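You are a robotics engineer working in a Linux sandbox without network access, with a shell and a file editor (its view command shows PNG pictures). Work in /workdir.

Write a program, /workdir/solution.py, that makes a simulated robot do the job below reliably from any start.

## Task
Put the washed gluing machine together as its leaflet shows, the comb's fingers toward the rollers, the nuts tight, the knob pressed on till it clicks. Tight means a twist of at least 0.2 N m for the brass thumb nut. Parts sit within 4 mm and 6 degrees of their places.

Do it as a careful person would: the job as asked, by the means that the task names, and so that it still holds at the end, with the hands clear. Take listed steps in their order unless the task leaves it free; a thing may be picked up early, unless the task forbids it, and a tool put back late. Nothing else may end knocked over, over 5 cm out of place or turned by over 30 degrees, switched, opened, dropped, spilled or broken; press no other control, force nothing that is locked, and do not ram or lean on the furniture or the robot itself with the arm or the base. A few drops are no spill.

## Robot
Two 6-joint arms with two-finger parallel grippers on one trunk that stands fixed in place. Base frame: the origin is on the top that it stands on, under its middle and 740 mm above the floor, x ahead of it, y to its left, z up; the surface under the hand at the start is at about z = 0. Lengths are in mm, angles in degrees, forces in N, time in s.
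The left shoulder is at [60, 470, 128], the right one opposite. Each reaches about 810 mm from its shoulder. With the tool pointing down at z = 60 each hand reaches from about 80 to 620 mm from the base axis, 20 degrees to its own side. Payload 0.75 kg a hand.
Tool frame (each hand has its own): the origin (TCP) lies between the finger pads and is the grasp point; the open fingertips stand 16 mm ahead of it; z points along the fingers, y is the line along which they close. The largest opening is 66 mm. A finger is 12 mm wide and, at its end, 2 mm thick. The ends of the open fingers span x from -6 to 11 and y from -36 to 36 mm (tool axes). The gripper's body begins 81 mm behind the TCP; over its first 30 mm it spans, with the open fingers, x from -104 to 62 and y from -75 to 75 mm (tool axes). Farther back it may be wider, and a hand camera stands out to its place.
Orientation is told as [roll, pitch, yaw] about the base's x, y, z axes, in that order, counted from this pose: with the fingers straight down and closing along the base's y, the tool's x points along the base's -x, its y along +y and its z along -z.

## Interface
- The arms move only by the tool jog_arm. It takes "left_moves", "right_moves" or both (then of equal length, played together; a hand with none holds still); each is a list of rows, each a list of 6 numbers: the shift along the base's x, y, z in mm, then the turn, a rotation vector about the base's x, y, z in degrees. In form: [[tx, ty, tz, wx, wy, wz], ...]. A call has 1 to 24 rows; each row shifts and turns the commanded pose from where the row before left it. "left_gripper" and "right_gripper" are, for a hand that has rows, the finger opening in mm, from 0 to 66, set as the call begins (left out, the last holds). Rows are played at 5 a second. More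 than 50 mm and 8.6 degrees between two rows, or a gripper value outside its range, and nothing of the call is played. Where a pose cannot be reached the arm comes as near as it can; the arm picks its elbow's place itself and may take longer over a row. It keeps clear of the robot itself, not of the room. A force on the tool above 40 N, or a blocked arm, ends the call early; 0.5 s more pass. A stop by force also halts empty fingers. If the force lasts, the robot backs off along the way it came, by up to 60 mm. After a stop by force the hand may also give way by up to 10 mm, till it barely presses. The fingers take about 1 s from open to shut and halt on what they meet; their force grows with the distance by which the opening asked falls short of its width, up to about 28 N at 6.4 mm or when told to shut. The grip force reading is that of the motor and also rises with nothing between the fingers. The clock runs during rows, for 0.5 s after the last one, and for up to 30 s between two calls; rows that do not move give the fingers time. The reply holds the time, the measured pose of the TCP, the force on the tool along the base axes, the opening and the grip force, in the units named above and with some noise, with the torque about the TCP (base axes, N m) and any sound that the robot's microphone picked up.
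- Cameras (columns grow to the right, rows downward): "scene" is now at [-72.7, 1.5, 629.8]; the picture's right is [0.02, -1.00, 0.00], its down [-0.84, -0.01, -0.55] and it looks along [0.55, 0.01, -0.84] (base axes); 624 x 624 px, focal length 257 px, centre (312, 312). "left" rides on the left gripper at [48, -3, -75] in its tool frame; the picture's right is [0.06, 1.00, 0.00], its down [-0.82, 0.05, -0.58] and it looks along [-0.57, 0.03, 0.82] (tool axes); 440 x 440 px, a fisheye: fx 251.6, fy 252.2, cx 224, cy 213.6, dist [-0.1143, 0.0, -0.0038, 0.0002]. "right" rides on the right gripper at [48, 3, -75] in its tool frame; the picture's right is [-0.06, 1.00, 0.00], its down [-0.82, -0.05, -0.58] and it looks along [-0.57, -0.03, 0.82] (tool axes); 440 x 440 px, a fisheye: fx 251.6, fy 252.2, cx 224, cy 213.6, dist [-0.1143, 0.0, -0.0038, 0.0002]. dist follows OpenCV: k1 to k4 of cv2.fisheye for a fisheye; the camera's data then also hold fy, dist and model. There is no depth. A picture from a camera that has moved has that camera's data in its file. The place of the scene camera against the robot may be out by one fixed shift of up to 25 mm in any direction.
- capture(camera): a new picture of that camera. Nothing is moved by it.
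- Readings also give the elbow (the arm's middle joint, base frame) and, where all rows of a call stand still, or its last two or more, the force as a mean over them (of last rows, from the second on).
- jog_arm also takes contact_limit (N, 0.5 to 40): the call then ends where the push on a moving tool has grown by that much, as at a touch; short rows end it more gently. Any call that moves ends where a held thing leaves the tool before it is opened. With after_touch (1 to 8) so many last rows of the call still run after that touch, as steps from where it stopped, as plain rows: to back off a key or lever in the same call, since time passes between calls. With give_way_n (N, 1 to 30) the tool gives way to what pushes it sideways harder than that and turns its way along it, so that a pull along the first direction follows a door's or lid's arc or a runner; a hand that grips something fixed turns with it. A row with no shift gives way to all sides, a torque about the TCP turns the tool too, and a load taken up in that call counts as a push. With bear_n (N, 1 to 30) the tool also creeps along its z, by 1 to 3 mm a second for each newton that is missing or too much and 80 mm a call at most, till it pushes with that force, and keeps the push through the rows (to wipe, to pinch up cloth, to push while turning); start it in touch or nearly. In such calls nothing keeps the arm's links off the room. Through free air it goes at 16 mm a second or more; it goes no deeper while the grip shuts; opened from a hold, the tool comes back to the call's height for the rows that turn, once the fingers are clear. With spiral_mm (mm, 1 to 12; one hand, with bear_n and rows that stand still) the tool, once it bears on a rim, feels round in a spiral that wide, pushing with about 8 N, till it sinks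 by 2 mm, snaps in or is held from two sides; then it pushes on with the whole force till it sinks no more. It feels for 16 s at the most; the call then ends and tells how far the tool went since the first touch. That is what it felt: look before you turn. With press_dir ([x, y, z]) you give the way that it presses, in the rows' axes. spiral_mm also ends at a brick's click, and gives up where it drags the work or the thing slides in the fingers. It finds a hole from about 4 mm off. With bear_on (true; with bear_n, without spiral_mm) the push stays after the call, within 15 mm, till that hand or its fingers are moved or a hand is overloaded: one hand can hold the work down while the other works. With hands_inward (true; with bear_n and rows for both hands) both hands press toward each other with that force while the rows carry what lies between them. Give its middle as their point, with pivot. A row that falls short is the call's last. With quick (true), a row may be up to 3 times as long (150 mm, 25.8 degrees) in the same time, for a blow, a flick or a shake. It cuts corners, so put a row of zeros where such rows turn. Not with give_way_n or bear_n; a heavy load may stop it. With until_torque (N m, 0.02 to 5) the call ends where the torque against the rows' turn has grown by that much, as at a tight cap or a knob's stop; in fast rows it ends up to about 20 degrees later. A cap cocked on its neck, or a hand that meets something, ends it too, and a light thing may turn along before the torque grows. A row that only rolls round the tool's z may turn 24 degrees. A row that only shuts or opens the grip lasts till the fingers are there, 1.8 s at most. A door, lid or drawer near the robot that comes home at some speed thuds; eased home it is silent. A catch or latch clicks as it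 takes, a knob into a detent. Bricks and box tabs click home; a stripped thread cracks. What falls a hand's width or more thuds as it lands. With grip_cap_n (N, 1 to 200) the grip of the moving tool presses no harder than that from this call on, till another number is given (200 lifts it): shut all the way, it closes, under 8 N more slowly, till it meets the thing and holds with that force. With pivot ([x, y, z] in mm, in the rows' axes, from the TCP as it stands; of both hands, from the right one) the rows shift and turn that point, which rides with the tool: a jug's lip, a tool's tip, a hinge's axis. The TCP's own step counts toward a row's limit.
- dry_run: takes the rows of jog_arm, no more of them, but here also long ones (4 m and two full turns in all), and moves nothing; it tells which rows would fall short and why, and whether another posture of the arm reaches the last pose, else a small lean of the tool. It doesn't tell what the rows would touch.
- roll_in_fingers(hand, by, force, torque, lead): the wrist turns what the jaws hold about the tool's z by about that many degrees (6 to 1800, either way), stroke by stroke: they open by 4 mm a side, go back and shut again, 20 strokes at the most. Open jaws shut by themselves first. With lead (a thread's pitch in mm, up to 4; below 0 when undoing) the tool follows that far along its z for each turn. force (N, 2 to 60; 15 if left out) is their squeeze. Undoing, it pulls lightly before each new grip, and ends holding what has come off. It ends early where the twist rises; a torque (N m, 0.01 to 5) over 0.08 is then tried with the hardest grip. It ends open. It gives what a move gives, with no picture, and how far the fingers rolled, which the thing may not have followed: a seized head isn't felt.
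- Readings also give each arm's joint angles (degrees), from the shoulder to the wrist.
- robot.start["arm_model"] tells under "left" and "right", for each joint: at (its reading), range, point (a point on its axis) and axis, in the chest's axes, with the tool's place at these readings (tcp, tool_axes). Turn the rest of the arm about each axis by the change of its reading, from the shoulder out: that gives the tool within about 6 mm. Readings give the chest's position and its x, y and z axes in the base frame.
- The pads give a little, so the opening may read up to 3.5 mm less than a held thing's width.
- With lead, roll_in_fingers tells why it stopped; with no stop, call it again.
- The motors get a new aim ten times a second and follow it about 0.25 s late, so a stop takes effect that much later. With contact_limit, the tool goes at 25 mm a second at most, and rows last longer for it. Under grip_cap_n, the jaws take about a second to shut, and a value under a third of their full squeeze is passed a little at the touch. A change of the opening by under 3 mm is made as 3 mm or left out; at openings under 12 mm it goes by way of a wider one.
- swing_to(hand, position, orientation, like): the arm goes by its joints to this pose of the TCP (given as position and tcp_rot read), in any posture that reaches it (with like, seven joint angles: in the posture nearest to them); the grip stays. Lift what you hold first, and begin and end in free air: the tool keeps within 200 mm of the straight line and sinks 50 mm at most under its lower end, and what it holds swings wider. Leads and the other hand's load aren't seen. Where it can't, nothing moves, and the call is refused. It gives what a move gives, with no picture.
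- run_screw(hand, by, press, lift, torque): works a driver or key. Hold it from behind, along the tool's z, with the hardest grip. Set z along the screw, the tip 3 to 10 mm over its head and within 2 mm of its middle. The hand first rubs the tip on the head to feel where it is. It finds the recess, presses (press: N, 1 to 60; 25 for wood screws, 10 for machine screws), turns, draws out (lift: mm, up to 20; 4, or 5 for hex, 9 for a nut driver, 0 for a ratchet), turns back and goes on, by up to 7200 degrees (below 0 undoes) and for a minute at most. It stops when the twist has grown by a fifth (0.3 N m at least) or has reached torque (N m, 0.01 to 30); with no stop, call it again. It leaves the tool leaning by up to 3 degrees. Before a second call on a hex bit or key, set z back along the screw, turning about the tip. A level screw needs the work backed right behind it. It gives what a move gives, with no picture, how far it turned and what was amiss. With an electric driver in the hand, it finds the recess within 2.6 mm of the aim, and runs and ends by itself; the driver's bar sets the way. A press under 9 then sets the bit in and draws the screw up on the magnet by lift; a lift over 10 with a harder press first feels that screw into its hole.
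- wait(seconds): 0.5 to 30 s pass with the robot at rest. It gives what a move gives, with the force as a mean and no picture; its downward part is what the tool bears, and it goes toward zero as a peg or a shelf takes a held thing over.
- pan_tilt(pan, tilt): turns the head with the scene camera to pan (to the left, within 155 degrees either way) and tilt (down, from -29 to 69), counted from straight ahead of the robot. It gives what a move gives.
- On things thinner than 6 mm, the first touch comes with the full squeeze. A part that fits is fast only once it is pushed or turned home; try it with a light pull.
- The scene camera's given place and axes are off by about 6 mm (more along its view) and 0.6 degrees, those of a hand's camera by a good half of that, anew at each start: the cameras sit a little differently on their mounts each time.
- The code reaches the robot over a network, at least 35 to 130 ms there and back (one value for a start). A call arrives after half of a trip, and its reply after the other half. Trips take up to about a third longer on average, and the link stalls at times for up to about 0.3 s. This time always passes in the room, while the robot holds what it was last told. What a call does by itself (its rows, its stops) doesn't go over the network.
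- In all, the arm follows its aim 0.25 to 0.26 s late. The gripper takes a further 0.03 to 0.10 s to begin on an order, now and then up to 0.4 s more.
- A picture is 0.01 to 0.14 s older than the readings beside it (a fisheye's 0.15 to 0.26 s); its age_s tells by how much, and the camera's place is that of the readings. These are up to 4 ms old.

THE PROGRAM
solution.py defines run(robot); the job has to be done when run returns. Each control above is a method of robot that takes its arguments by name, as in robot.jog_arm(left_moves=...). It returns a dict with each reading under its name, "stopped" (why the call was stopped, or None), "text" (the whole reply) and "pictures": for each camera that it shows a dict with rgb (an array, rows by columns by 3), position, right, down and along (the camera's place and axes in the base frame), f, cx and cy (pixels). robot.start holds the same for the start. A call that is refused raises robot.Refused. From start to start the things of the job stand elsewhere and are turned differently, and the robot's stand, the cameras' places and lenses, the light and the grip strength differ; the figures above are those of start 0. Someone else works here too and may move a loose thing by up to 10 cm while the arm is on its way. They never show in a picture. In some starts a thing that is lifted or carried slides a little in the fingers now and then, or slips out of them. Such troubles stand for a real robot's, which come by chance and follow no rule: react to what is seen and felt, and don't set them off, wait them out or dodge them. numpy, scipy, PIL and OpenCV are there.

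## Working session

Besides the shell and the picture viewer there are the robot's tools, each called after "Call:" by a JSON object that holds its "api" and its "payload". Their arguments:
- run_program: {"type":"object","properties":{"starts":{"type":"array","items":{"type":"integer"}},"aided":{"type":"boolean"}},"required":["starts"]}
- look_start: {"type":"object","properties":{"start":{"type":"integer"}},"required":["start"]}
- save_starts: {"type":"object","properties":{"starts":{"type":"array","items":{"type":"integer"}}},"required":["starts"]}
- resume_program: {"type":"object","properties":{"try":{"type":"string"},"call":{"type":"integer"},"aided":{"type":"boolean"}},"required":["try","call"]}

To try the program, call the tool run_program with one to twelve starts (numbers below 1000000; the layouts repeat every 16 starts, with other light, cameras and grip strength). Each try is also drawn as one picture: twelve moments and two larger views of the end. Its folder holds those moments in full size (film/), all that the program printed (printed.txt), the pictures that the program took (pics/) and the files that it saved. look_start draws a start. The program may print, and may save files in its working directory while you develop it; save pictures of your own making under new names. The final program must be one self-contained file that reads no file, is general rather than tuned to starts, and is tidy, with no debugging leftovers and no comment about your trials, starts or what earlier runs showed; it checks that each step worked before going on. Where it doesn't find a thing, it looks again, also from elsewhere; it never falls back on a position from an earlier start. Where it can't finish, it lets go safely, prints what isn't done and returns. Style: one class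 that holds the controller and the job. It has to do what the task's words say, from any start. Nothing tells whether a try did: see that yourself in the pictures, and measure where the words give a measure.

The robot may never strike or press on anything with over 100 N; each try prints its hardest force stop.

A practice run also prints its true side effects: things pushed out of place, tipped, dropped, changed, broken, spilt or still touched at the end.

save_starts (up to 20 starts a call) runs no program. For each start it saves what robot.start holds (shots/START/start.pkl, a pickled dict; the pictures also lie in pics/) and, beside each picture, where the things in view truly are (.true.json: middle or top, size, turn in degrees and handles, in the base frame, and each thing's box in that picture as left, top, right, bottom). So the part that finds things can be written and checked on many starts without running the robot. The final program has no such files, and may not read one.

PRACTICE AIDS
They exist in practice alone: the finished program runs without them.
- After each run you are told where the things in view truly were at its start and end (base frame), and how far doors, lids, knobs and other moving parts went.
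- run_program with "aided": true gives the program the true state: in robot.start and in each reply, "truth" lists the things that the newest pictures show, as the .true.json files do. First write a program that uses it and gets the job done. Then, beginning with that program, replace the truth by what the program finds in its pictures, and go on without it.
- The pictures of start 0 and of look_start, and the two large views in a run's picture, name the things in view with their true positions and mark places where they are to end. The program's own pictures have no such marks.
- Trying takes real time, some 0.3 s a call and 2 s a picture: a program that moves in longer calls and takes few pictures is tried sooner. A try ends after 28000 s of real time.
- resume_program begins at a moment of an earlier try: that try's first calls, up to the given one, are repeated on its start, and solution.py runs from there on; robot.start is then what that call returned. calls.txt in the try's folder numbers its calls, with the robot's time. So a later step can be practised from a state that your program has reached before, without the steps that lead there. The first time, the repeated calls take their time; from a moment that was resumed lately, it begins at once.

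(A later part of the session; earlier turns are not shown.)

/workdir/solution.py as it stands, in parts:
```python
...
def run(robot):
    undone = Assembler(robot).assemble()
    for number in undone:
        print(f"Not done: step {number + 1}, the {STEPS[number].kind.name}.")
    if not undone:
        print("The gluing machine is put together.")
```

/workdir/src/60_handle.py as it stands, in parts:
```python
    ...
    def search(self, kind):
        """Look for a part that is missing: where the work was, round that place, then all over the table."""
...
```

View /tmp/a.png

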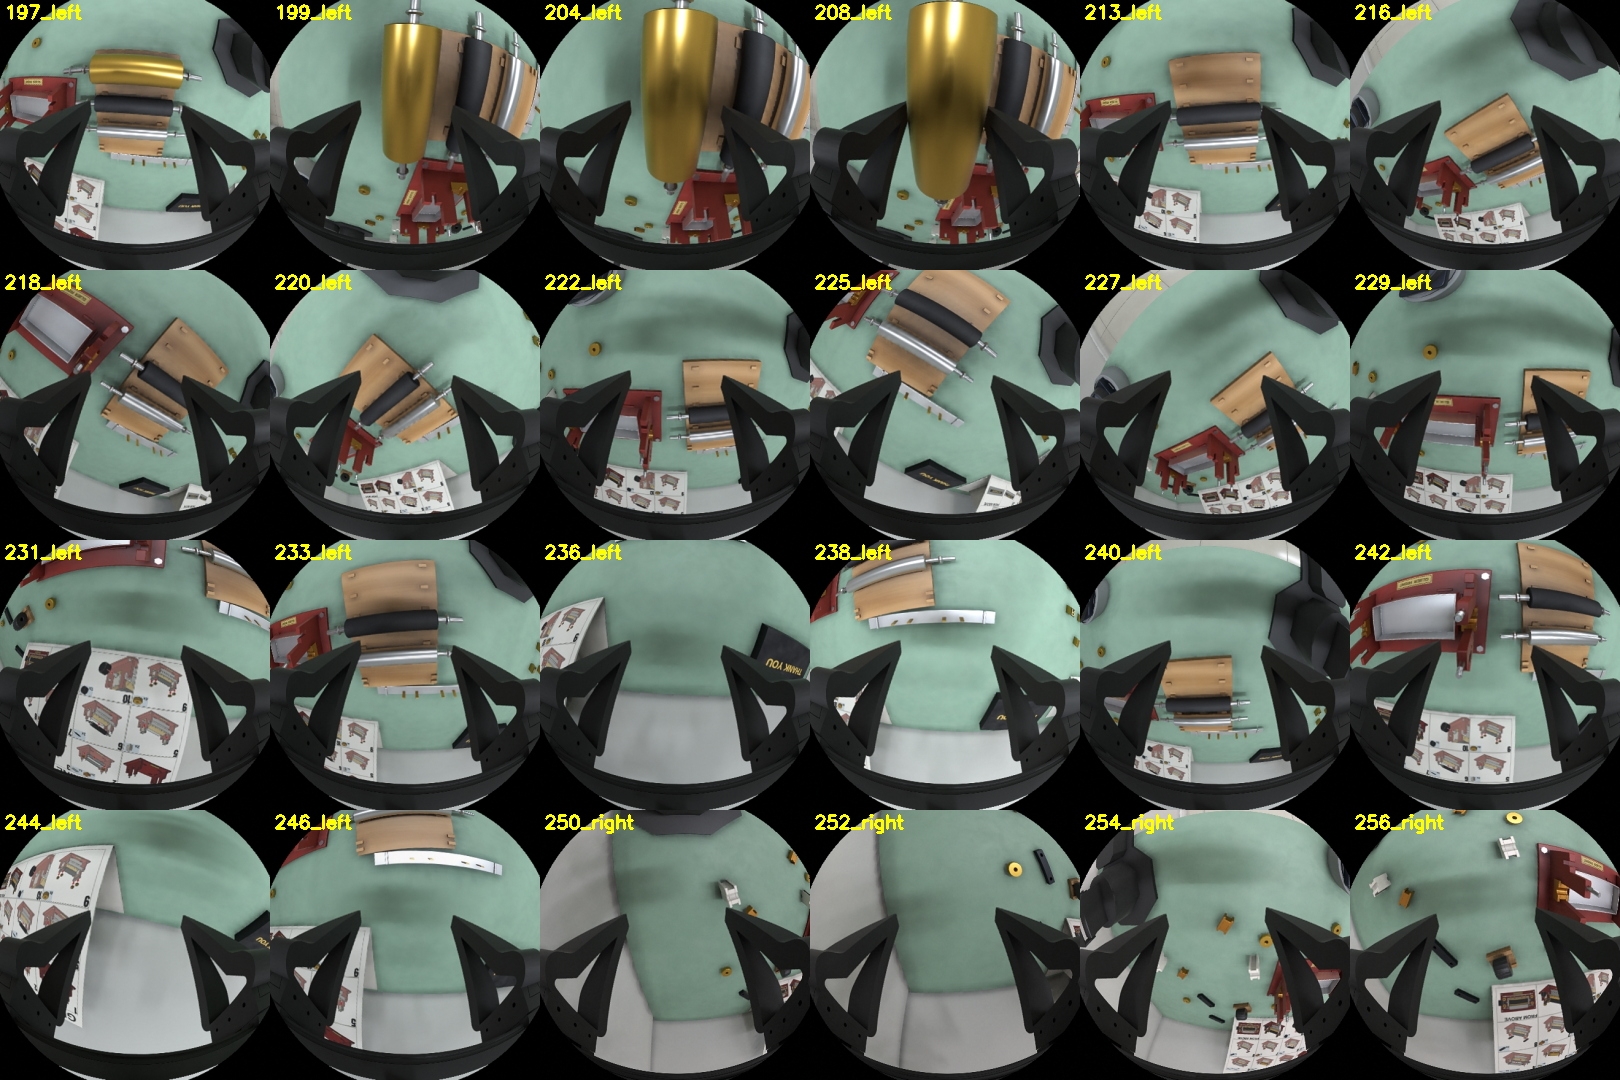

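View /tmp/b.png

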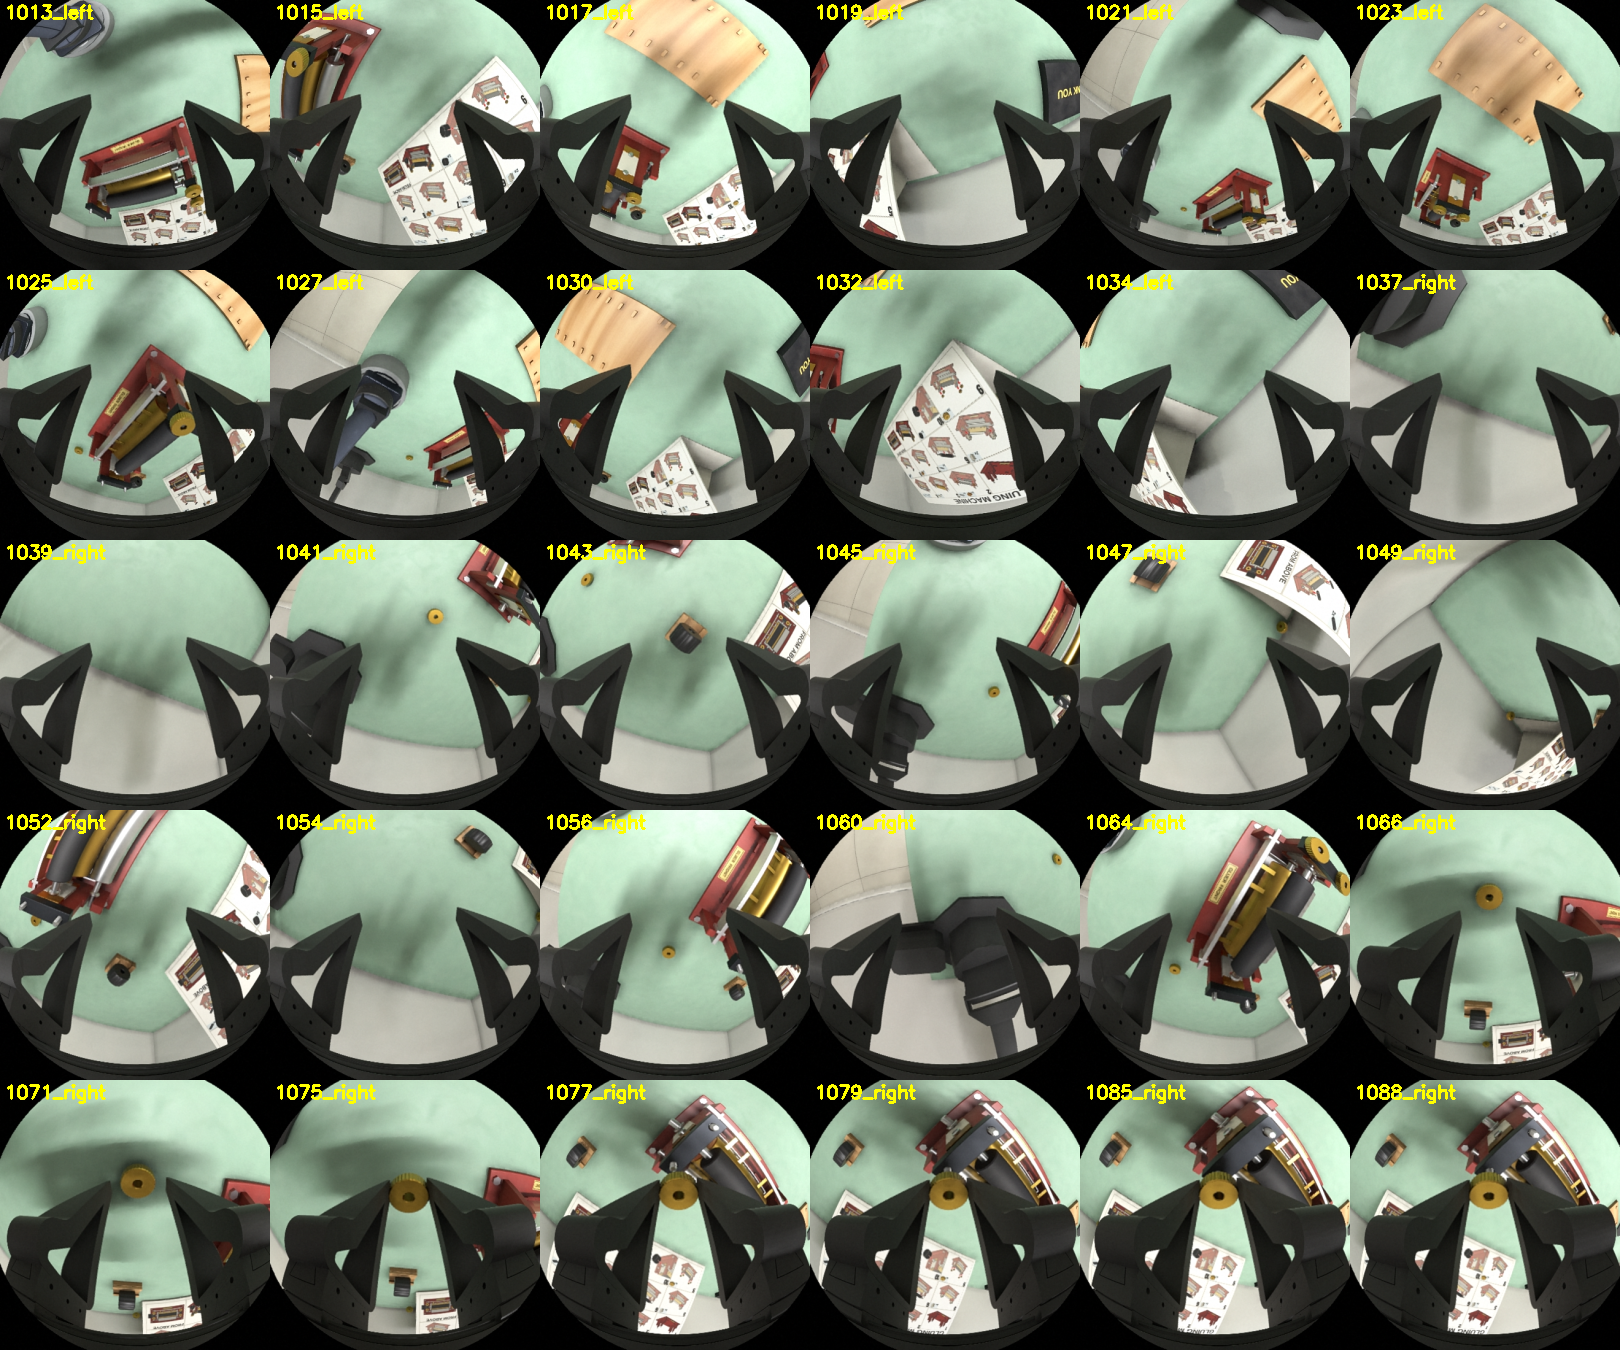

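```bash
cd /workdir; python - <<'E'
import cv2,numpy as np,glob,re
num=lambda p:int(re.search(r'(\d+)_\w+\.png',p).group(1))
P=sorted(glob.glob('/workdir/runs/080_start1077/pics/*right.png'),key=num)
P=[p for p in P if 880<num(p)<1012][:15]; T=[]
for p in P:
    im=cv2.resize(cv2.imread(p)[20:340,64:384],(330,330)); cv2.putText(im,p.split('/')[-1][:-4],(4,18),0,.6,(0,255,255),2); T.append(im)
while len(T)%5: T.append(0*T[0])
cv2.imwrite('/tmp/a.png',np.vstack([np.hstack(T[i:i+5]) for i in range(0,len(T),5)]))
E
sed -n 204,285p src/60_handle.py; sed -n 120,150p src/20_models.py; sed -n 188,200p runs/080_start1078/calls.txt; grep -l "did not close on the nut on its stud" runs/0[4-8]*/printed.txt; grep -c "brass roller slipped" runs/0[5-8]*/printed.txt | grep -v ":0"
```

```text
        self.check_hold(arm)
        self.focus = (self.machine() @ step.seat)[:3, 3]
        self.travel(arm, self.over(arm, step, step.hover))
        self.watch(arm)
        self.check_hold(arm)
        self.glide(arm, self.over(arm, step, step.gate + 9))
        self.watch(arm)

    def peck(self, arm, step, offset):
        """Line the part up just short of its gates and try it.  Gives whether it passed."""
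        self.check_hold(arm)
        foot = carry(arm.grasp, (step.kind.cloud @ arm.seat[2, :3]).min() * arm.seat[2, :3])
        self.line_up(arm, self.over(arm, step, step.gate + 4.5, offset), foot, Z)
        way = np.zeros(3)
        for gate in step.gates:
            goal = self.over(arm, step, max(gate - 8, -3))
            stroke = (carry(goal, foot) - carry(self.tool(arm), foot)) * Z
            self.shift(arm, stroke, 3.5)
            way -= stroke
            for rubbed in (False, True):
                self.watch(arm)
                self.note('PECK', rubbed, offset, between(self.machine() @ arm.seat, self.carried(arm)), 'short', self.shortfall(step, self.carried(arm)) - gate, self.reading[arm.hand + '_contact_force'])
                if self.shortfall(step, self.carried(arm)) < gate - step.past:
                    break
                if rubbed or not step.rub:
                    self.shift(arm, way, 8)
                    return False
                self.rub(arm)
        return True

    def rub(self, arm):
        """Work the hand to and fro, so that a part that has caught on an edge slides off it."""
        out = unit((self.tool(arm)[:3, 3] - SHOULDERS[arm.hand]) * (1, 1, 0))
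        soft = math.sin(math.radians(min(arm.aim[2], 90))) ** 2  # a stretched arm is stiff along its length
        self.trace(arm, np.outer((3, 6, 7, 4, 1, -2, -5, -7, -7, -4, -1, 2, 5, 6, 3, 0), soft * out)
                   + np.outer((2, 4, 5, 5, 5, 4, 2, 0, -2, -4, -5, -5, -4, -2, 0, 0), np.cross(Z, out)))

    def insert(self, arm, step):
        """Get the part past its gates, by trying it at spots round where it is seen to go."""
        for k in range(14):
            turn = step.misses % 22 * (k > 0)
            if self.peck(arm, step, 0.55 * math.sqrt(max(turn - 1, 0)) * spin(2, 137.5 * turn) @ Y):
                return
            step.misses += 1
        raise Setback(f"the {step.kind.name} does not go in")

    def lower(self, arm, step):
        """Bring the part home from its gate."""
        for attempt in range(4):
            short = self.shortfall(step, self.carried(arm)) - step.drop
            if short < step.slack + min(attempt, 2):
                return
            if attempt < 2:
                self.shift(arm, -Z * (short + (0 if step.drop else 2)), 6)
            elif attempt == 2:
                self.rub(arm)
            self.watch(arm)
            self.note('LOW', between(self.machine() @ arm.seat, self.carried(arm)), 'short', self.shortfall(step, self.carried(arm)), self.reading[arm.hand + '_contact_force'])
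        raise Setback(f"the {step.kind.name} does not go home")

    def put_in(self, arm, step):
        """Leave a part in its seat."""
        self.insert(arm, step)
        self.lower(arm, step)
        if step.nudge.any():
            self.shift(arm, step.nudge)
        self.let_go(arm, aside=-0.7 * step.nudge)

    def mount(self, arm, step):
        """Bring the held part to its seat.  If it leaves the hand there, it counts as on until it is looked at."""
        finish = self.start_nut if step.kind is NUT else self.start_knob if step.kind is KNOB else self.put_in
        arrived = False
        try:
            self.approach(arm, step)
            arrived = True
            finish(arm, step)
        except Setback:
            self.tried += [arm.stance] * (arm.held is not None)
            raise
        finally:
            self.fitted += [step] * (arrived and arm.held is None)


    It goes in against 'back' and may catch at the gates, so far short of its seat; it is through
    one when it is seen 'past' it, and some parts may be rubbed through.  Once in, it is nudged by
    so much.  Where the hand has no room at the seat it is let go 'drop' short of it, give or take
    the slack; the hand's pose is planned 'room' above it, leaning by an angle in the span 'lean'.
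    """
    hover = max(gates[0] + 25, 155 - seat[2, 3]) if back[2] else gates[0] + 20
    return Record(kind=kind, seat=seat, gate=gates[0], gates=gates, back=back, hover=hover, past=past, rub=rub,
                  nudge=np.array(nudge), drop=drop, room=room, lean=lean, slack=slack, misses=0)


TIGHT = 0.2  # N m, for a nut
STROKE = 160  # the wrist turns a nut from so far on one side to so far on the other
NUT_PAD = TIP - (3, 0, 0)  # a nut has to be held near the tool's axis
STEPS = (  # in the leaflet's order
    [make_step(BEARING, pose(0, 100 * s, 44), [75], nudge=(0, 4 * s, 0), drop=6, room=8, slack=4.5) for s in SIDES]
    + [make_step(PAN, pose(0, 0, 22), [8], past=3, drop=1, room=4),
       make_step(BRASS, pose(0, 0, 52), [8.2], past=3, rub=True, slack=5.5),
       make_step(COMB, pose(-46, 0, 67), [18], rub=True),
       make_step(STEEL, pose(42, 0, 52), [29.3], rub=True, drop=14, room=33, slack=7)]
    + [make_step(SPACER, pose(0, 100 * s, 73), [59], nudge=(0, 4 * s, 0)) for s in SIDES]
    + [make_step(RUBBER, pose(0, 0, 94), [8.2], past=3, rub=True, slack=5.5)]
    + [make_step(BEARING, pose(0, 100 * s, 102, roll=180), [17]) for s in SIDES]
    + [make_step(CAP, pose(0, 100 * s, 117), [22.5, 10], rub=True) for s in SIDES]
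    + [make_step(NUT, pose(x, 100 * s, 129.5), [11.5], past=1.6, lean=(0, 3)) for s in SIDES for x in (25, -25)]
    + [make_step(KNOB, pose(0, -127, 52), [15], back=-Y, lean=(25, 57))])
188 435.4 s jog_arm
189 435.4 s capture
190 443.5 s jog_arm
191 443.5 s capture
192 449.5 s jog_arm
193 449.5 s capture
194 453.8 s jog_arm
195 453.8 s capture
196 457.4 s jog_arm
197 457.4 s capture
198 462.7 s jog_arm
199 462.8 s capture
200 466.1 s jog_arm
runs/080_start1077/printed.txt
runs/055_start300/printed.txt:1
runs/062_start215/printed.txt:1
runs/074_start1041/printed.txt:1
runs/079_start1070/printed.txt:1
runs/080_start1077/printed.txt:1
runs/080_start1078/printed.txt:1
```

View /tmp/a.png

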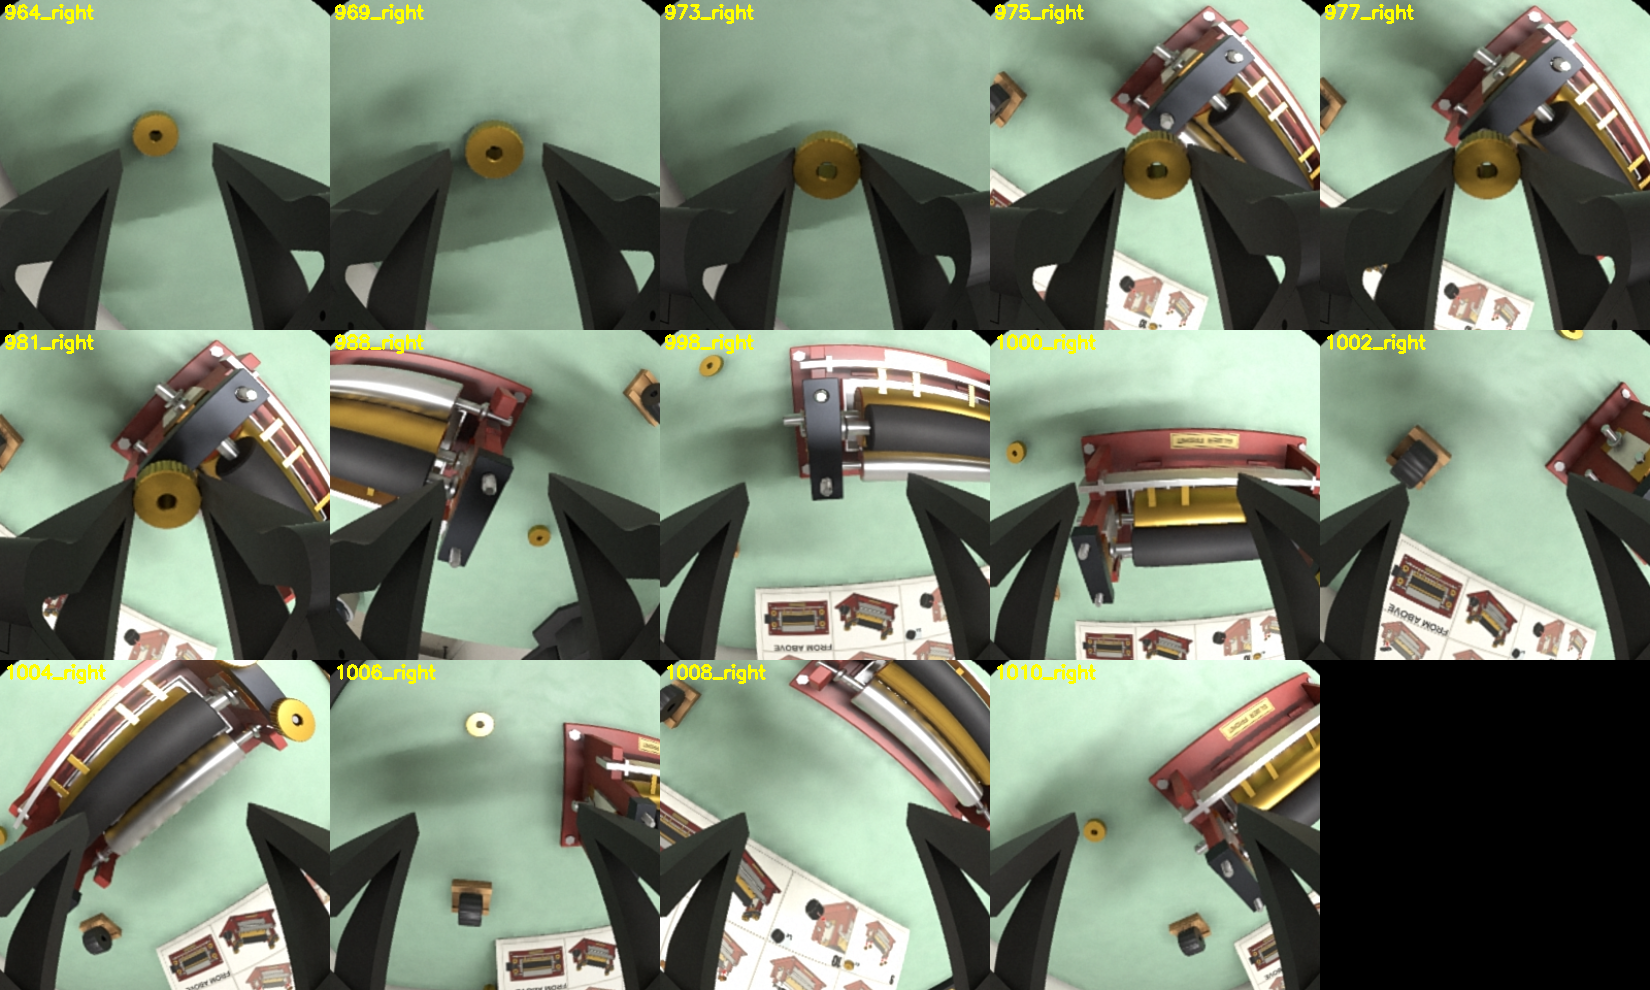

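```bash
cd /workdir; md5sum solution.py solution_final_ctx16b.py; python - <<'E'
import glob,re
num=lambda p:int(re.search(r'(\d+)_\w+\.png',p).group(1))
P=sorted([p for p in glob.glob('runs/080_start1077/pics/*.png') if num(p)],key=num)
L=[l.split() for l in open('runs/080_start1077/calls.txt')]
C=[l for l in L if l[-1]=='capture']
print(len(P),len(C))
for p,c in zip(P,C):
    if 960<num(p)<1000: print(p.split('/')[-1],c)
E
grep -h -A0 "PECK" runs/074_start1045/notes.txt | tail -12; python - <<'E'
import glob,re
for f in sorted(glob.glob('/workdir/runs/074*/notes.txt')+glob.glob('/workdir/runs/062*/notes.txt')):
    tag='';o=[]
    for l in open(f):
        if '=====' in l: tag=l.split()[-1]; o+=['|']*(tag=='nut')
        if 'PECK' in l and tag=='nut':
            m=re.findall(r'\[([-\d\. ]+)\]',l); d=[float(x) for x in m[1].split()]
            o.append('%s(%.1f)'%(l.split('short')[1].split()[0],(d[0]**2+d[1]**2)**.5))
    print(f.split('/')[3][4:],*o)
E
```

```text
f4585957fb3cc295c9485e4f245c94ee  solution.py
f4585957fb3cc295c9485e4f245c94ee  solution_final_ctx16b.py
514 514
964_right.png ['904', '1724.2', 's', 'capture']
969_right.png ['909', '1732.7', 's', 'capture']
973_right.png ['913', '1737.5', 's', 'capture']
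975_right.png ['915', '1743.0', 's', 'capture']
977_right.png ['917', '1744.3', 's', 'capture']
981_right.png ['921', '1749.8', 's', 'capture']
988_right.png ['927', '1760.2', 's', 'capture']
998_right.png ['937', '1780.7', 's', 'capture']
--
[590 1217s L176] PECK False [0.00 0.00 0.00] [-1.12  0.27  9.89  0.85 -0.75 -0.15] short 0.48 [-0.7, -2.1, 14.7]
--
[592 1221s L177] PECK True [0.00 0.00 0.00] [ 0.69 -0.28 -0.32  0.16 -0.69  0.27] short -9.87 [2.2, 3.0, 4.4]
--
[616 1262s L184] PECK False [0.00 0.00 0.00] [-0.35  0.02  7.24  1.55 -0.07  0.05] short -3.92 [0.7, -1.1, 10.7]
--
[793 1545s L205] PECK False [0.00 0.00 0.00] [-0.16  0.08  7.23  1.68  0.88 -0.17] short -3.86 [0.1, 1.5, 10.6]
--
[1027 1905s L229] PECK False [0.00 0.00 0.00] [-0.67  0.05  7.07  1.56 -1.88  0.11] short -3.9 [-1.0, 1.9, 9.9]
--
[1249 2330s L264] PECK False [0.00 0.00 0.00] [-0.41 -0.27  6.78  0.05  0.52  0.19] short -4.61 [-0.6, -1.4, 12.3]
start1009 | -3.23(0.7) | -3.12(0.5) | -4.49(0.6) | -4.31(0.4)
start1010 | -3.55(0.5) | -3.48(0.5) | -4.36(0.2) | -4.53(0.5)
start1012 | -3.87(0.4) | -3.4(0.5) | -4.22(0.1) | -4.86(0.4)
start1014 | -4.02(0.4) | | -3.69(0.3) | -4.21(0.0) | -4.75(0.2)
start1017 | -4.27(0.6) | -4.19(0.3) | -4.95(0.2) | -4.26(0.5)
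start1021 | -3.72(0.6) | -3.75(0.6) | -3.75(1.0) | -3.83(0.9)
start215 | -4.19(0.2) | -4.58(0.1) | -4.4(0.6) | -4.57(0.4)
start264 | -3.7(0.5) | -4.43(0.4) | -3.56(0.8) | -4.08(1.1)
start75 | -4.21(0.3) | -4.02(0.4) | -5.0(1.1) | -0.28(0.6) -4.39(1.0)
start1041 | -3.78(0.2) | -3.99(0.3) | -4.08(0.8) | -4.64(0.6)
start1042 | -3.95(0.4) | -4.75(0.7) | -3.43(1.3) | -4.43(0.6)
start1045 | -3.92(0.4) | -3.86(0.2) | | -3.9(0.7) | | -4.61(0.5)
start1046 | -4.0(0.6) | -4.0(0.5) | | -4.09(0.6) | -4.04(0.8)
start1051 | -3.75(0.2) | -3.31(0.4) | -4.22(0.4) | -4.75(0.5)
start1054 | -4.02(0.3) | -3.84(0.1) | -4.08(0.5) | -3.86(0.5)
start264 | -3.79(0.5) | -4.38(0.3) | | | -3.59(0.7) | -4.15(0.8)
start75 | -4.27(0.2) | | -3.99(0.2) | -1.51(3.8) -4.7(0.8) | -4.41(0.9)
```

```bash
cd /workdir; md5sum solution.py solution_final_ctx16b.py; grep -n "past" src/*.py | head -30; grep -n "def peck" -A48 src/60_handle.py
```

```text
f4585957fb3cc295c9485e4f245c94ee  solution.py
f4585957fb3cc295c9485e4f245c94ee  solution_final_ctx16b.py
src/20_models.py:117:def make_step(kind, seat, gates, past=4, rub=False, back=Z, nudge=(0, 0, 0), drop=0, room=0, slack=3,
src/20_models.py:122:    one when it is seen 'past' it, and some parts may be rubbed through.  Once in, it is nudged by
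src/20_models.py:127:    return Record(kind=kind, seat=seat, gate=gates[0], gates=gates, back=back, hover=hover, past=past, rub=rub,
src/20_models.py:136:    + [make_step(PAN, pose(0, 0, 22), [8], past=3, drop=1, room=4),
src/20_models.py:137:       make_step(BRASS, pose(0, 0, 52), [8.2], past=3, rub=True, slack=5.5),
src/20_models.py:141:    + [make_step(RUBBER, pose(0, 0, 94), [8.2], past=3, rub=True, slack=5.5)]
src/20_models.py:144:    + [make_step(NUT, pose(x, 100 * s, 129.5), [11.5], past=1.6, lean=(0, 3)) for s in SIDES for x in (25, -25)]
src/60_handle.py:226:                if self.shortfall(step, self.carried(arm)) < gate - step.past:
src/60_handle.py:242:        """Get the part past its gates, by trying it at spots round where it is seen to go."""
212:    def peck(self, arm, step, offset):
213-        """Line the part up just short of its gates and try it.  Gives whether it passed."""
214-        self.check_hold(arm)
215-        foot = carry(arm.grasp, (step.kind.cloud @ arm.seat[2, :3]).min() * arm.seat[2, :3])
216-        self.line_up(arm, self.over(arm, step, step.gate + 4.5, offset), foot, Z)
217-        way = np.zeros(3)
218-        for gate in step.gates:
219-            goal = self.over(arm, step, max(gate - 8, -3))
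220-            stroke = (carry(goal, foot) - carry(self.tool(arm), foot)) * Z
221-            self.shift(arm, stroke, 3.5)
222-            way -= stroke
223-            for rubbed in (False, True):
224-                self.watch(arm)
225-                self.note('PECK', rubbed, offset, between(self.machine() @ arm.seat, self.carried(arm)), 'short', self.shortfall(step, self.carried(arm)) - gate, self.reading[arm.hand + '_contact_force'])
226-                if self.shortfall(step, self.carried(arm)) < gate - step.past:
227-                    break
228-                if rubbed or not step.rub:
229-                    self.shift(arm, way, 8)
230-                    return False
231-                self.rub(arm)
232-        return True
233-
234-    def rub(self, arm):
235-        """Work the hand to and fro, so that a part that has caught on an edge slides off it."""
236-        out = unit((self.tool(arm)[:3, 3] - SHOULDERS[arm.hand]) * (1, 1, 0))
237-        soft = math.sin(math.radians(min(arm.aim[2], 90))) ** 2  # a stretched arm is stiff along its length
238-        self.trace(arm, np.outer((3, 6, 7, 4, 1, -2, -5, -7, -7, -4, -1, 2, 5, 6, 3, 0), soft * out)
239-                   + np.outer((2, 4, 5, 5, 5, 4, 2, 0, -2, -4, -5, -5, -4, -2, 0, 0), np.cross(Z, out)))
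240-
241-    def insert(self, arm, step):
242-        """Get the part past its gates, by trying it at spots round where it is seen to go."""
243-        for k in range(14):
244-            turn = step.misses % 22 * (k > 0)
245-            if self.peck(arm, step, 0.55 * math.sqrt(max(turn - 1, 0)) * spin(2, 137.5 * turn) @ Y):
246-                return
247-            step.misses += 1
248-        raise Setback(f"the {step.kind.name} does not go in")
249-
250-    def lower(self, arm, step):
251-        """Bring the part home from its gate."""
252-        for attempt in range(4):
253-            short = self.shortfall(step, self.carried(arm)) - step.drop
254-            if short < step.slack + min(attempt, 2):
255-                return
256-            if attempt < 2:
257-                self.shift(arm, -Z * (short + (0 if step.drop else 2)), 6)
258-            elif attempt == 2:
259-                self.rub(arm)
260-            self.watch(arm)
```

```bash
cd /workdir; nproc; ls; D=$(ls -d */ | head -20); for d in $(find . -maxdepth 3 -name printed.txt -newermt '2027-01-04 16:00' | sort); do echo $d $(stat -c '%w | %y' $(dirname $d) | cut -c12-19,49-58) $(stat -c %y $d | cut -c12-19); done | tail -40; cat dev/build.sh; ls dev/e_* src
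```

```text
2
cache
dev
pics
runs
shots
solution.py
solution_final_ctx11.py
solution_final_ctx14.py
solution_final_ctx14a.py
solution_final_ctx15.py
solution_final_ctx15b.py
solution_final_ctx16.py
solution_final_ctx16b.py
src
src_bak10
src_bak11
src_bak12
src_bak13
src_bak15
src_bak15b
src_bak16
src_bak5
src_bak6
src_bak7
src_bak8
src_bak9
start0
./runs/074_start1042/printed.txt 15:20:46 16:05:42. 16:02:01
./runs/074_start1045/printed.txt 15:20:46 16:13:36. 16:09:48
./runs/074_start1046/printed.txt 15:20:55 16:08:20. 16:04:47
./runs/074_start1051/printed.txt 15:20:45 16:06:33. 16:02:54
./runs/074_start1054/printed.txt 15:20:45 16:06:08. 16:02:27
./runs/074_start264/printed.txt 15:20:55 16:18:14. 16:14:09
./runs/074_start75/printed.txt 15:20:55 16:07:48. 16:04:00
./runs/075_start1056/printed.txt 16:19:14 16:57:51. 16:57:20
./runs/075_start1057/printed.txt 16:19:05 16:55:29. 16:54:57
./runs/075_start1058/printed.txt 16:19:05 17:01:21. 17:00:51
./runs/075_start1059/printed.txt 16:19:14 16:21:36. 16:21:31
./runs/075_start1060/printed.txt 16:19:05 16:56:57. 16:56:26
./runs/075_start1061/printed.txt 16:19:14 16:56:24. 16:55:58
./runs/075_start1062/printed.txt 16:19:13 17:09:47. 17:09:09
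./runs/075_start1063/printed.txt 16:19:05 16:55:54. 16:55:25
./runs/077_start10/printed.txt 17:17:30 17:21:58. 17:21:50
./runs/077_start1059/printed.txt 17:17:22 17:21:15. 17:21:07
./runs/077_start2012/printed.txt 17:17:22 17:21:55. 17:21:45
./runs/077_start6/printed.txt 17:17:22 17:21:43. 17:21:34
./runs/077_start7/printed.txt 17:17:23 17:21:33. 17:21:24
./runs/077_start8/printed.txt 17:17:30 17:22:37. 17:22:26
./runs/078_start10/printed.txt 17:23:15 17:26:08. 17:26:00
./runs/078_start1059/printed.txt 17:23:16 17:26:05. 17:25:57
./runs/078_start2006/printed.txt 17:23:16 17:26:27. 17:26:19
./runs/079_start1064/printed.txt 17:26:51 18:12:48. 18:12:15
./runs/079_start1065/printed.txt 17:26:51 17:58:26. 17:57:57
./runs/079_start1066/printed.txt 17:26:58 18:05:14. 18:04:41
./runs/079_start1067/printed.txt 17:27:00 18:02:58. 18:02:27
./runs/079_start1068/printed.txt 17:26:58 18:07:11. 18:06:42
./runs/079_start1069/printed.txt 17:26:52 17:59:55. 17:59:26
./runs/079_start1070/printed.txt 17:27:00 18:07:14. 18:06:41
./runs/079_start1071/printed.txt 17:26:51 17:59:17. 17:58:47
./runs/080_start1072/printed.txt 18:14:22 18:50:18. 18:49:51
./runs/080_start1073/printed.txt 18:14:14 18:47:36. 18:47:04
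./runs/080_start1074/printed.txt 18:14:21 18:51:08. 18:50:37
./runs/080_start1075/printed.txt 18:14:14 18:53:26. 18:52:53
./runs/080_start1076/printed.txt 18:14:14 18:56:13. 18:55:44
./runs/080_start1077/printed.txt 18:14:14 19:08:13. 19:07:31
./runs/080_start1078/printed.txt 18:14:23 18:43:45. 18:43:18
./runs/080_start1079/printed.txt 18:14:23 18:54:26. 18:53:58
#!/bin/bash
# build.sh exp.py : solution.py = sources + dev harness + experiment ; no argument: the final program
cd /workdir
if [ -z "$1" ]; then cat src/[0-9]*.py | grep -vE '^\s*self\.note\(|#dev$' > solution.py; else cat src/[0-9]*.py dev/harness.py dev/$1 > solution.py; fi
python -c "import ast;ast.parse(open('solution.py').read())"; wc -l solution.py
dev/e_check.py
dev/e_check2.py
dev/e_drop.py
dev/e_dry.py
dev/e_dry2.py
dev/e_end.py
dev/e_first.py
dev/e_flip.py
dev/e_id.py
dev/e_ins.py
dev/e_job.py
dev/e_k4.py
dev/e_knob.py
dev/e_knob2.py
dev/e_knob3.py
dev/e_leaf.py
dev/e_nut.py
dev/e_nut2.py
dev/e_nut3.py
dev/e_res.py
dev/e_res2.py
dev/e_survey.py
dev/e_t1.py
dev/e_t2.py
dev/e_t3.py
dev/e_t4.py
dev/e_t5.py
dev/e_tight.py
dev/e_truth.py

src:
10_geometry.py
20_models.py
30_vision.py
35_detect.py
40_table.py
45_plan.py
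50_control.py
60_handle.py
```

```bash
cd /workdir; cp -r src src_bak17; sed -i 's/\[11.5\], past=1.6, lean=(0, 3))/[11.5], past=2.5, lean=(0, 3))/' src/20_models.py; dev/build.sh; cp solution.py solution_final_ctx17.py; diff solution.py solution_final_ctx16b.py
printf 'def run(robot):\n    print(robot.start["time_s"])\n' > solution.py
```

```text
2191 solution.py
428c428
<     + [make_step(NUT, pose(x, 100 * s, 129.5), [11.5], past=2.5, lean=(0, 3)) for s in SIDES for x in (25, -25)]
---
>     + [make_step(NUT, pose(x, 100 * s, 129.5), [11.5], past=1.6, lean=(0, 3)) for s in SIDES for x in (25, -25)]
```

Call:
{"api": "resume_program", "payload": {"try": "080_start1077", "call": 1}}

```text
start 1077: the program ran to its end; ended at 2 s after 0 calls; force stops 0; side effects: none; picture: runs/081_start1077/film.png
truly, at the start (base frame, mm): glue pan middle [474.0, 17.0, 14.0], turned -94.0 degrees; bronze half bearing middle [491.0, -535.0, 8.0], turned 41.0 degrees; white spacer block middle [269.0, -450.0, 21.0], turned -48.0 degrees; bronze half bearing middle [306.0, -320.0, 8.0], turned -71.0 degrees; black cap bar middle [444.0, -149.0, 6.0], turned 47.0 degrees; bronze half bearing middle [256.0, -213.0, 8.0], turned -90.0 degrees; white spacer block middle [217.0, -95.0, 21.0], turned -174.0 degrees; bronze half bearing middle [150.0, -363.0, 8.0], turned -96.0 degrees; black cap bar middle [381.0, -390.0, 6.0], turned 122.0 degrees; brass glue roller middle [180.0, 287.0, 38.0], turned 175.0 degrees; rubber feed roller middle [250.0, 288.0, 28.0], turned 175.0 degrees; steel metering roller middle [310.0, 282.0, 27.0], turned 175.0 degrees; pick-off comb middle [452.0, 310.0, 19.0], turned 18.0 degrees; brass thumb nut middle [369.0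, -519.0, 7.0], turned -155.0 degrees; brass thumb nut middle [127.0, -86.0, 7.0], turned 8.0 degrees; brass thumb nut middle [229.0, -255.0, 7.0], turned -76.0 degrees
truly, at the end (base frame, mm): glue pan middle [474.0, 17.0, 14.0], turned -94.0 degrees; bronze half bearing middle [491.0, -535.0, 8.0], turned 41.0 degrees; white spacer block middle [269.0, -450.0, 21.0], turned -48.0 degrees; bronze half bearing middle [306.0, -320.0, 8.0], turned -71.0 degrees; black cap bar middle [444.0, -149.0, 6.0], turned 47.0 degrees; bronze half bearing middle [256.0, -213.0, 8.0], turned -90.0 degrees; white spacer block middle [217.0, -95.0, 21.0], turned -174.0 degrees; bronze half bearing middle [150.0, -363.0, 8.0], turned -96.0 degrees; black cap bar middle [381.0, -390.0, 6.0], turned 122.0 degrees; brass glue roller middle [180.0, 287.0, 38.0], turned 175.0 degrees; rubber feed roller middle [250.0, 288.0, 28.0], turned 175.0 degrees; steel metering roller middle [310.0, 282.0, 27.0], turned 175.0 degrees; pick-off comb middle [452.0, 310.0, 19.0], turned 18.0 degrees; brass thumb nut middle [369.0, -519.0, 7.0], turned -155.0 degrees; brass thumb nut middle [127.0, -86.0, 7.0], turned 8.0 degrees; brass thumb nut middle [229.0, -255.0, 7.0], turned -76.0 degrees
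1.6
```

```bash
cd /workdir; cp solution_final_ctx16b.py solution.py; md5sum solution.py
```

```text
f4585957fb3cc295c9485e4f245c94ee  solution.py
```

```bash
cd /workdir; cp solution_final_ctx17.py solution.py; python - <<'E'
import os,glob,subprocess,collections
b=collections.defaultdict(list)
for d in glob.glob('runs/*_start*'):
    o=subprocess.run(['stat','-c','%W',d],capture_output=True,text=True).stdout
    p=d+'/printed.txt'
    if os.path.exists(p): b[d[5:8]].append((int(o),os.path.getmtime(p)))
for k in sorted(b):
    v=b[k]
    if len(v)>=8:
        t0=min(x[0] for x in v)
        print(k,len(v),'last begin',round((max(x[0] for x in v)-t0)/60),'ends',sorted(round((x[1]-t0)/60) for x in v))
E
df -h /workdir | tail -1; md5sum solution.py; pgrep -af python | head
```

```text
010 12 last begin 0 ends [-1024, -1023, -1023, -1023, -1023, -1023, -1023, -1023, -1023, -1022, -1022, -1022]
011 12 last begin 0 ends [-1000, -995, -995, -995, -994, -994, -994, -994, -994, -994, -994, -994]
037 8 last begin 0 ends [-696, -693, -687, -675, -675, -674, -672, -671]
040 8 last begin 0 ends [-620, -620, -617, -615, -615, -609, -608, -607]
041 8 last begin 0 ends [-514, -512, -507, -507, -502, -500, -497, -490]
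042 8 last begin 0 ends [-452, -452, -450, -448, -446, -444, -444, -440]
043 8 last begin 0 ends [-403, -403, -403, -402, -400, -397, -396, -372]
044 8 last begin 0 ends [-349, -338, -333, -331, -331, -325, -323, -318]
045 9 last begin 0 ends [-281, -281, -281, -281, -281, -279, -279, -277, -273]
046 8 last begin 0 ends [-204, -202, -202, -201, -200, -199, -190, -185]
049 9 last begin 1 ends [35, 36, 36, 37, 40, 43, 45, 50, 51]
050 9 last begin 1 ends [32, 35, 35, 36, 39, 39, 40, 40, 54]
054 9 last begin 0 ends [31, 31, 31, 32, 32, 33, 39, 42, 67]
055 9 last begin 0 ends [35, 36, 38, 39, 41, 42, 45, 46, 47]
056 8 last begin 0 ends [38, 39, 42, 43, 47, 48, 48, 50]
057 8 last begin 0 ends [35, 36, 36, 39, 41, 45, 52, 71]
060 9 last begin 1 ends [38, 40, 41, 41, 43, 45, 51, 52, 56]
062 9 last begin 0 ends [36, 39, 39, 40, 41, 42, 42, 43, 56]
063 8 last begin 0 ends [40, 41, 41, 42, 42, 44, 45, 63]
064 8 last begin 0 ends [37, 38, 39, 41, 42, 44, 53, 57]
066 8 last begin 0 ends [34, 35, 36, 38, 42, 44, 44, 47]
067 8 last begin 0 ends [35, 37, 38, 39, 39, 41, 45, 45]
074 8 last begin 0 ends [41, 42, 42, 43, 44, 49, 51, 53]
075 8 last begin 0 ends [2, 36, 36, 37, 37, 38, 42, 50]
079 8 last begin 0 ends [31, 32, 33, 36, 38, 40, 40, 45]
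080 8 last begin 0 ends [29, 33, 36, 36, 39, 40, 42, 53]
/dev/vda        252G   26G   56G  32% /
fb50105b4dcacbd91d0af1f3df516d03  solution.py
```

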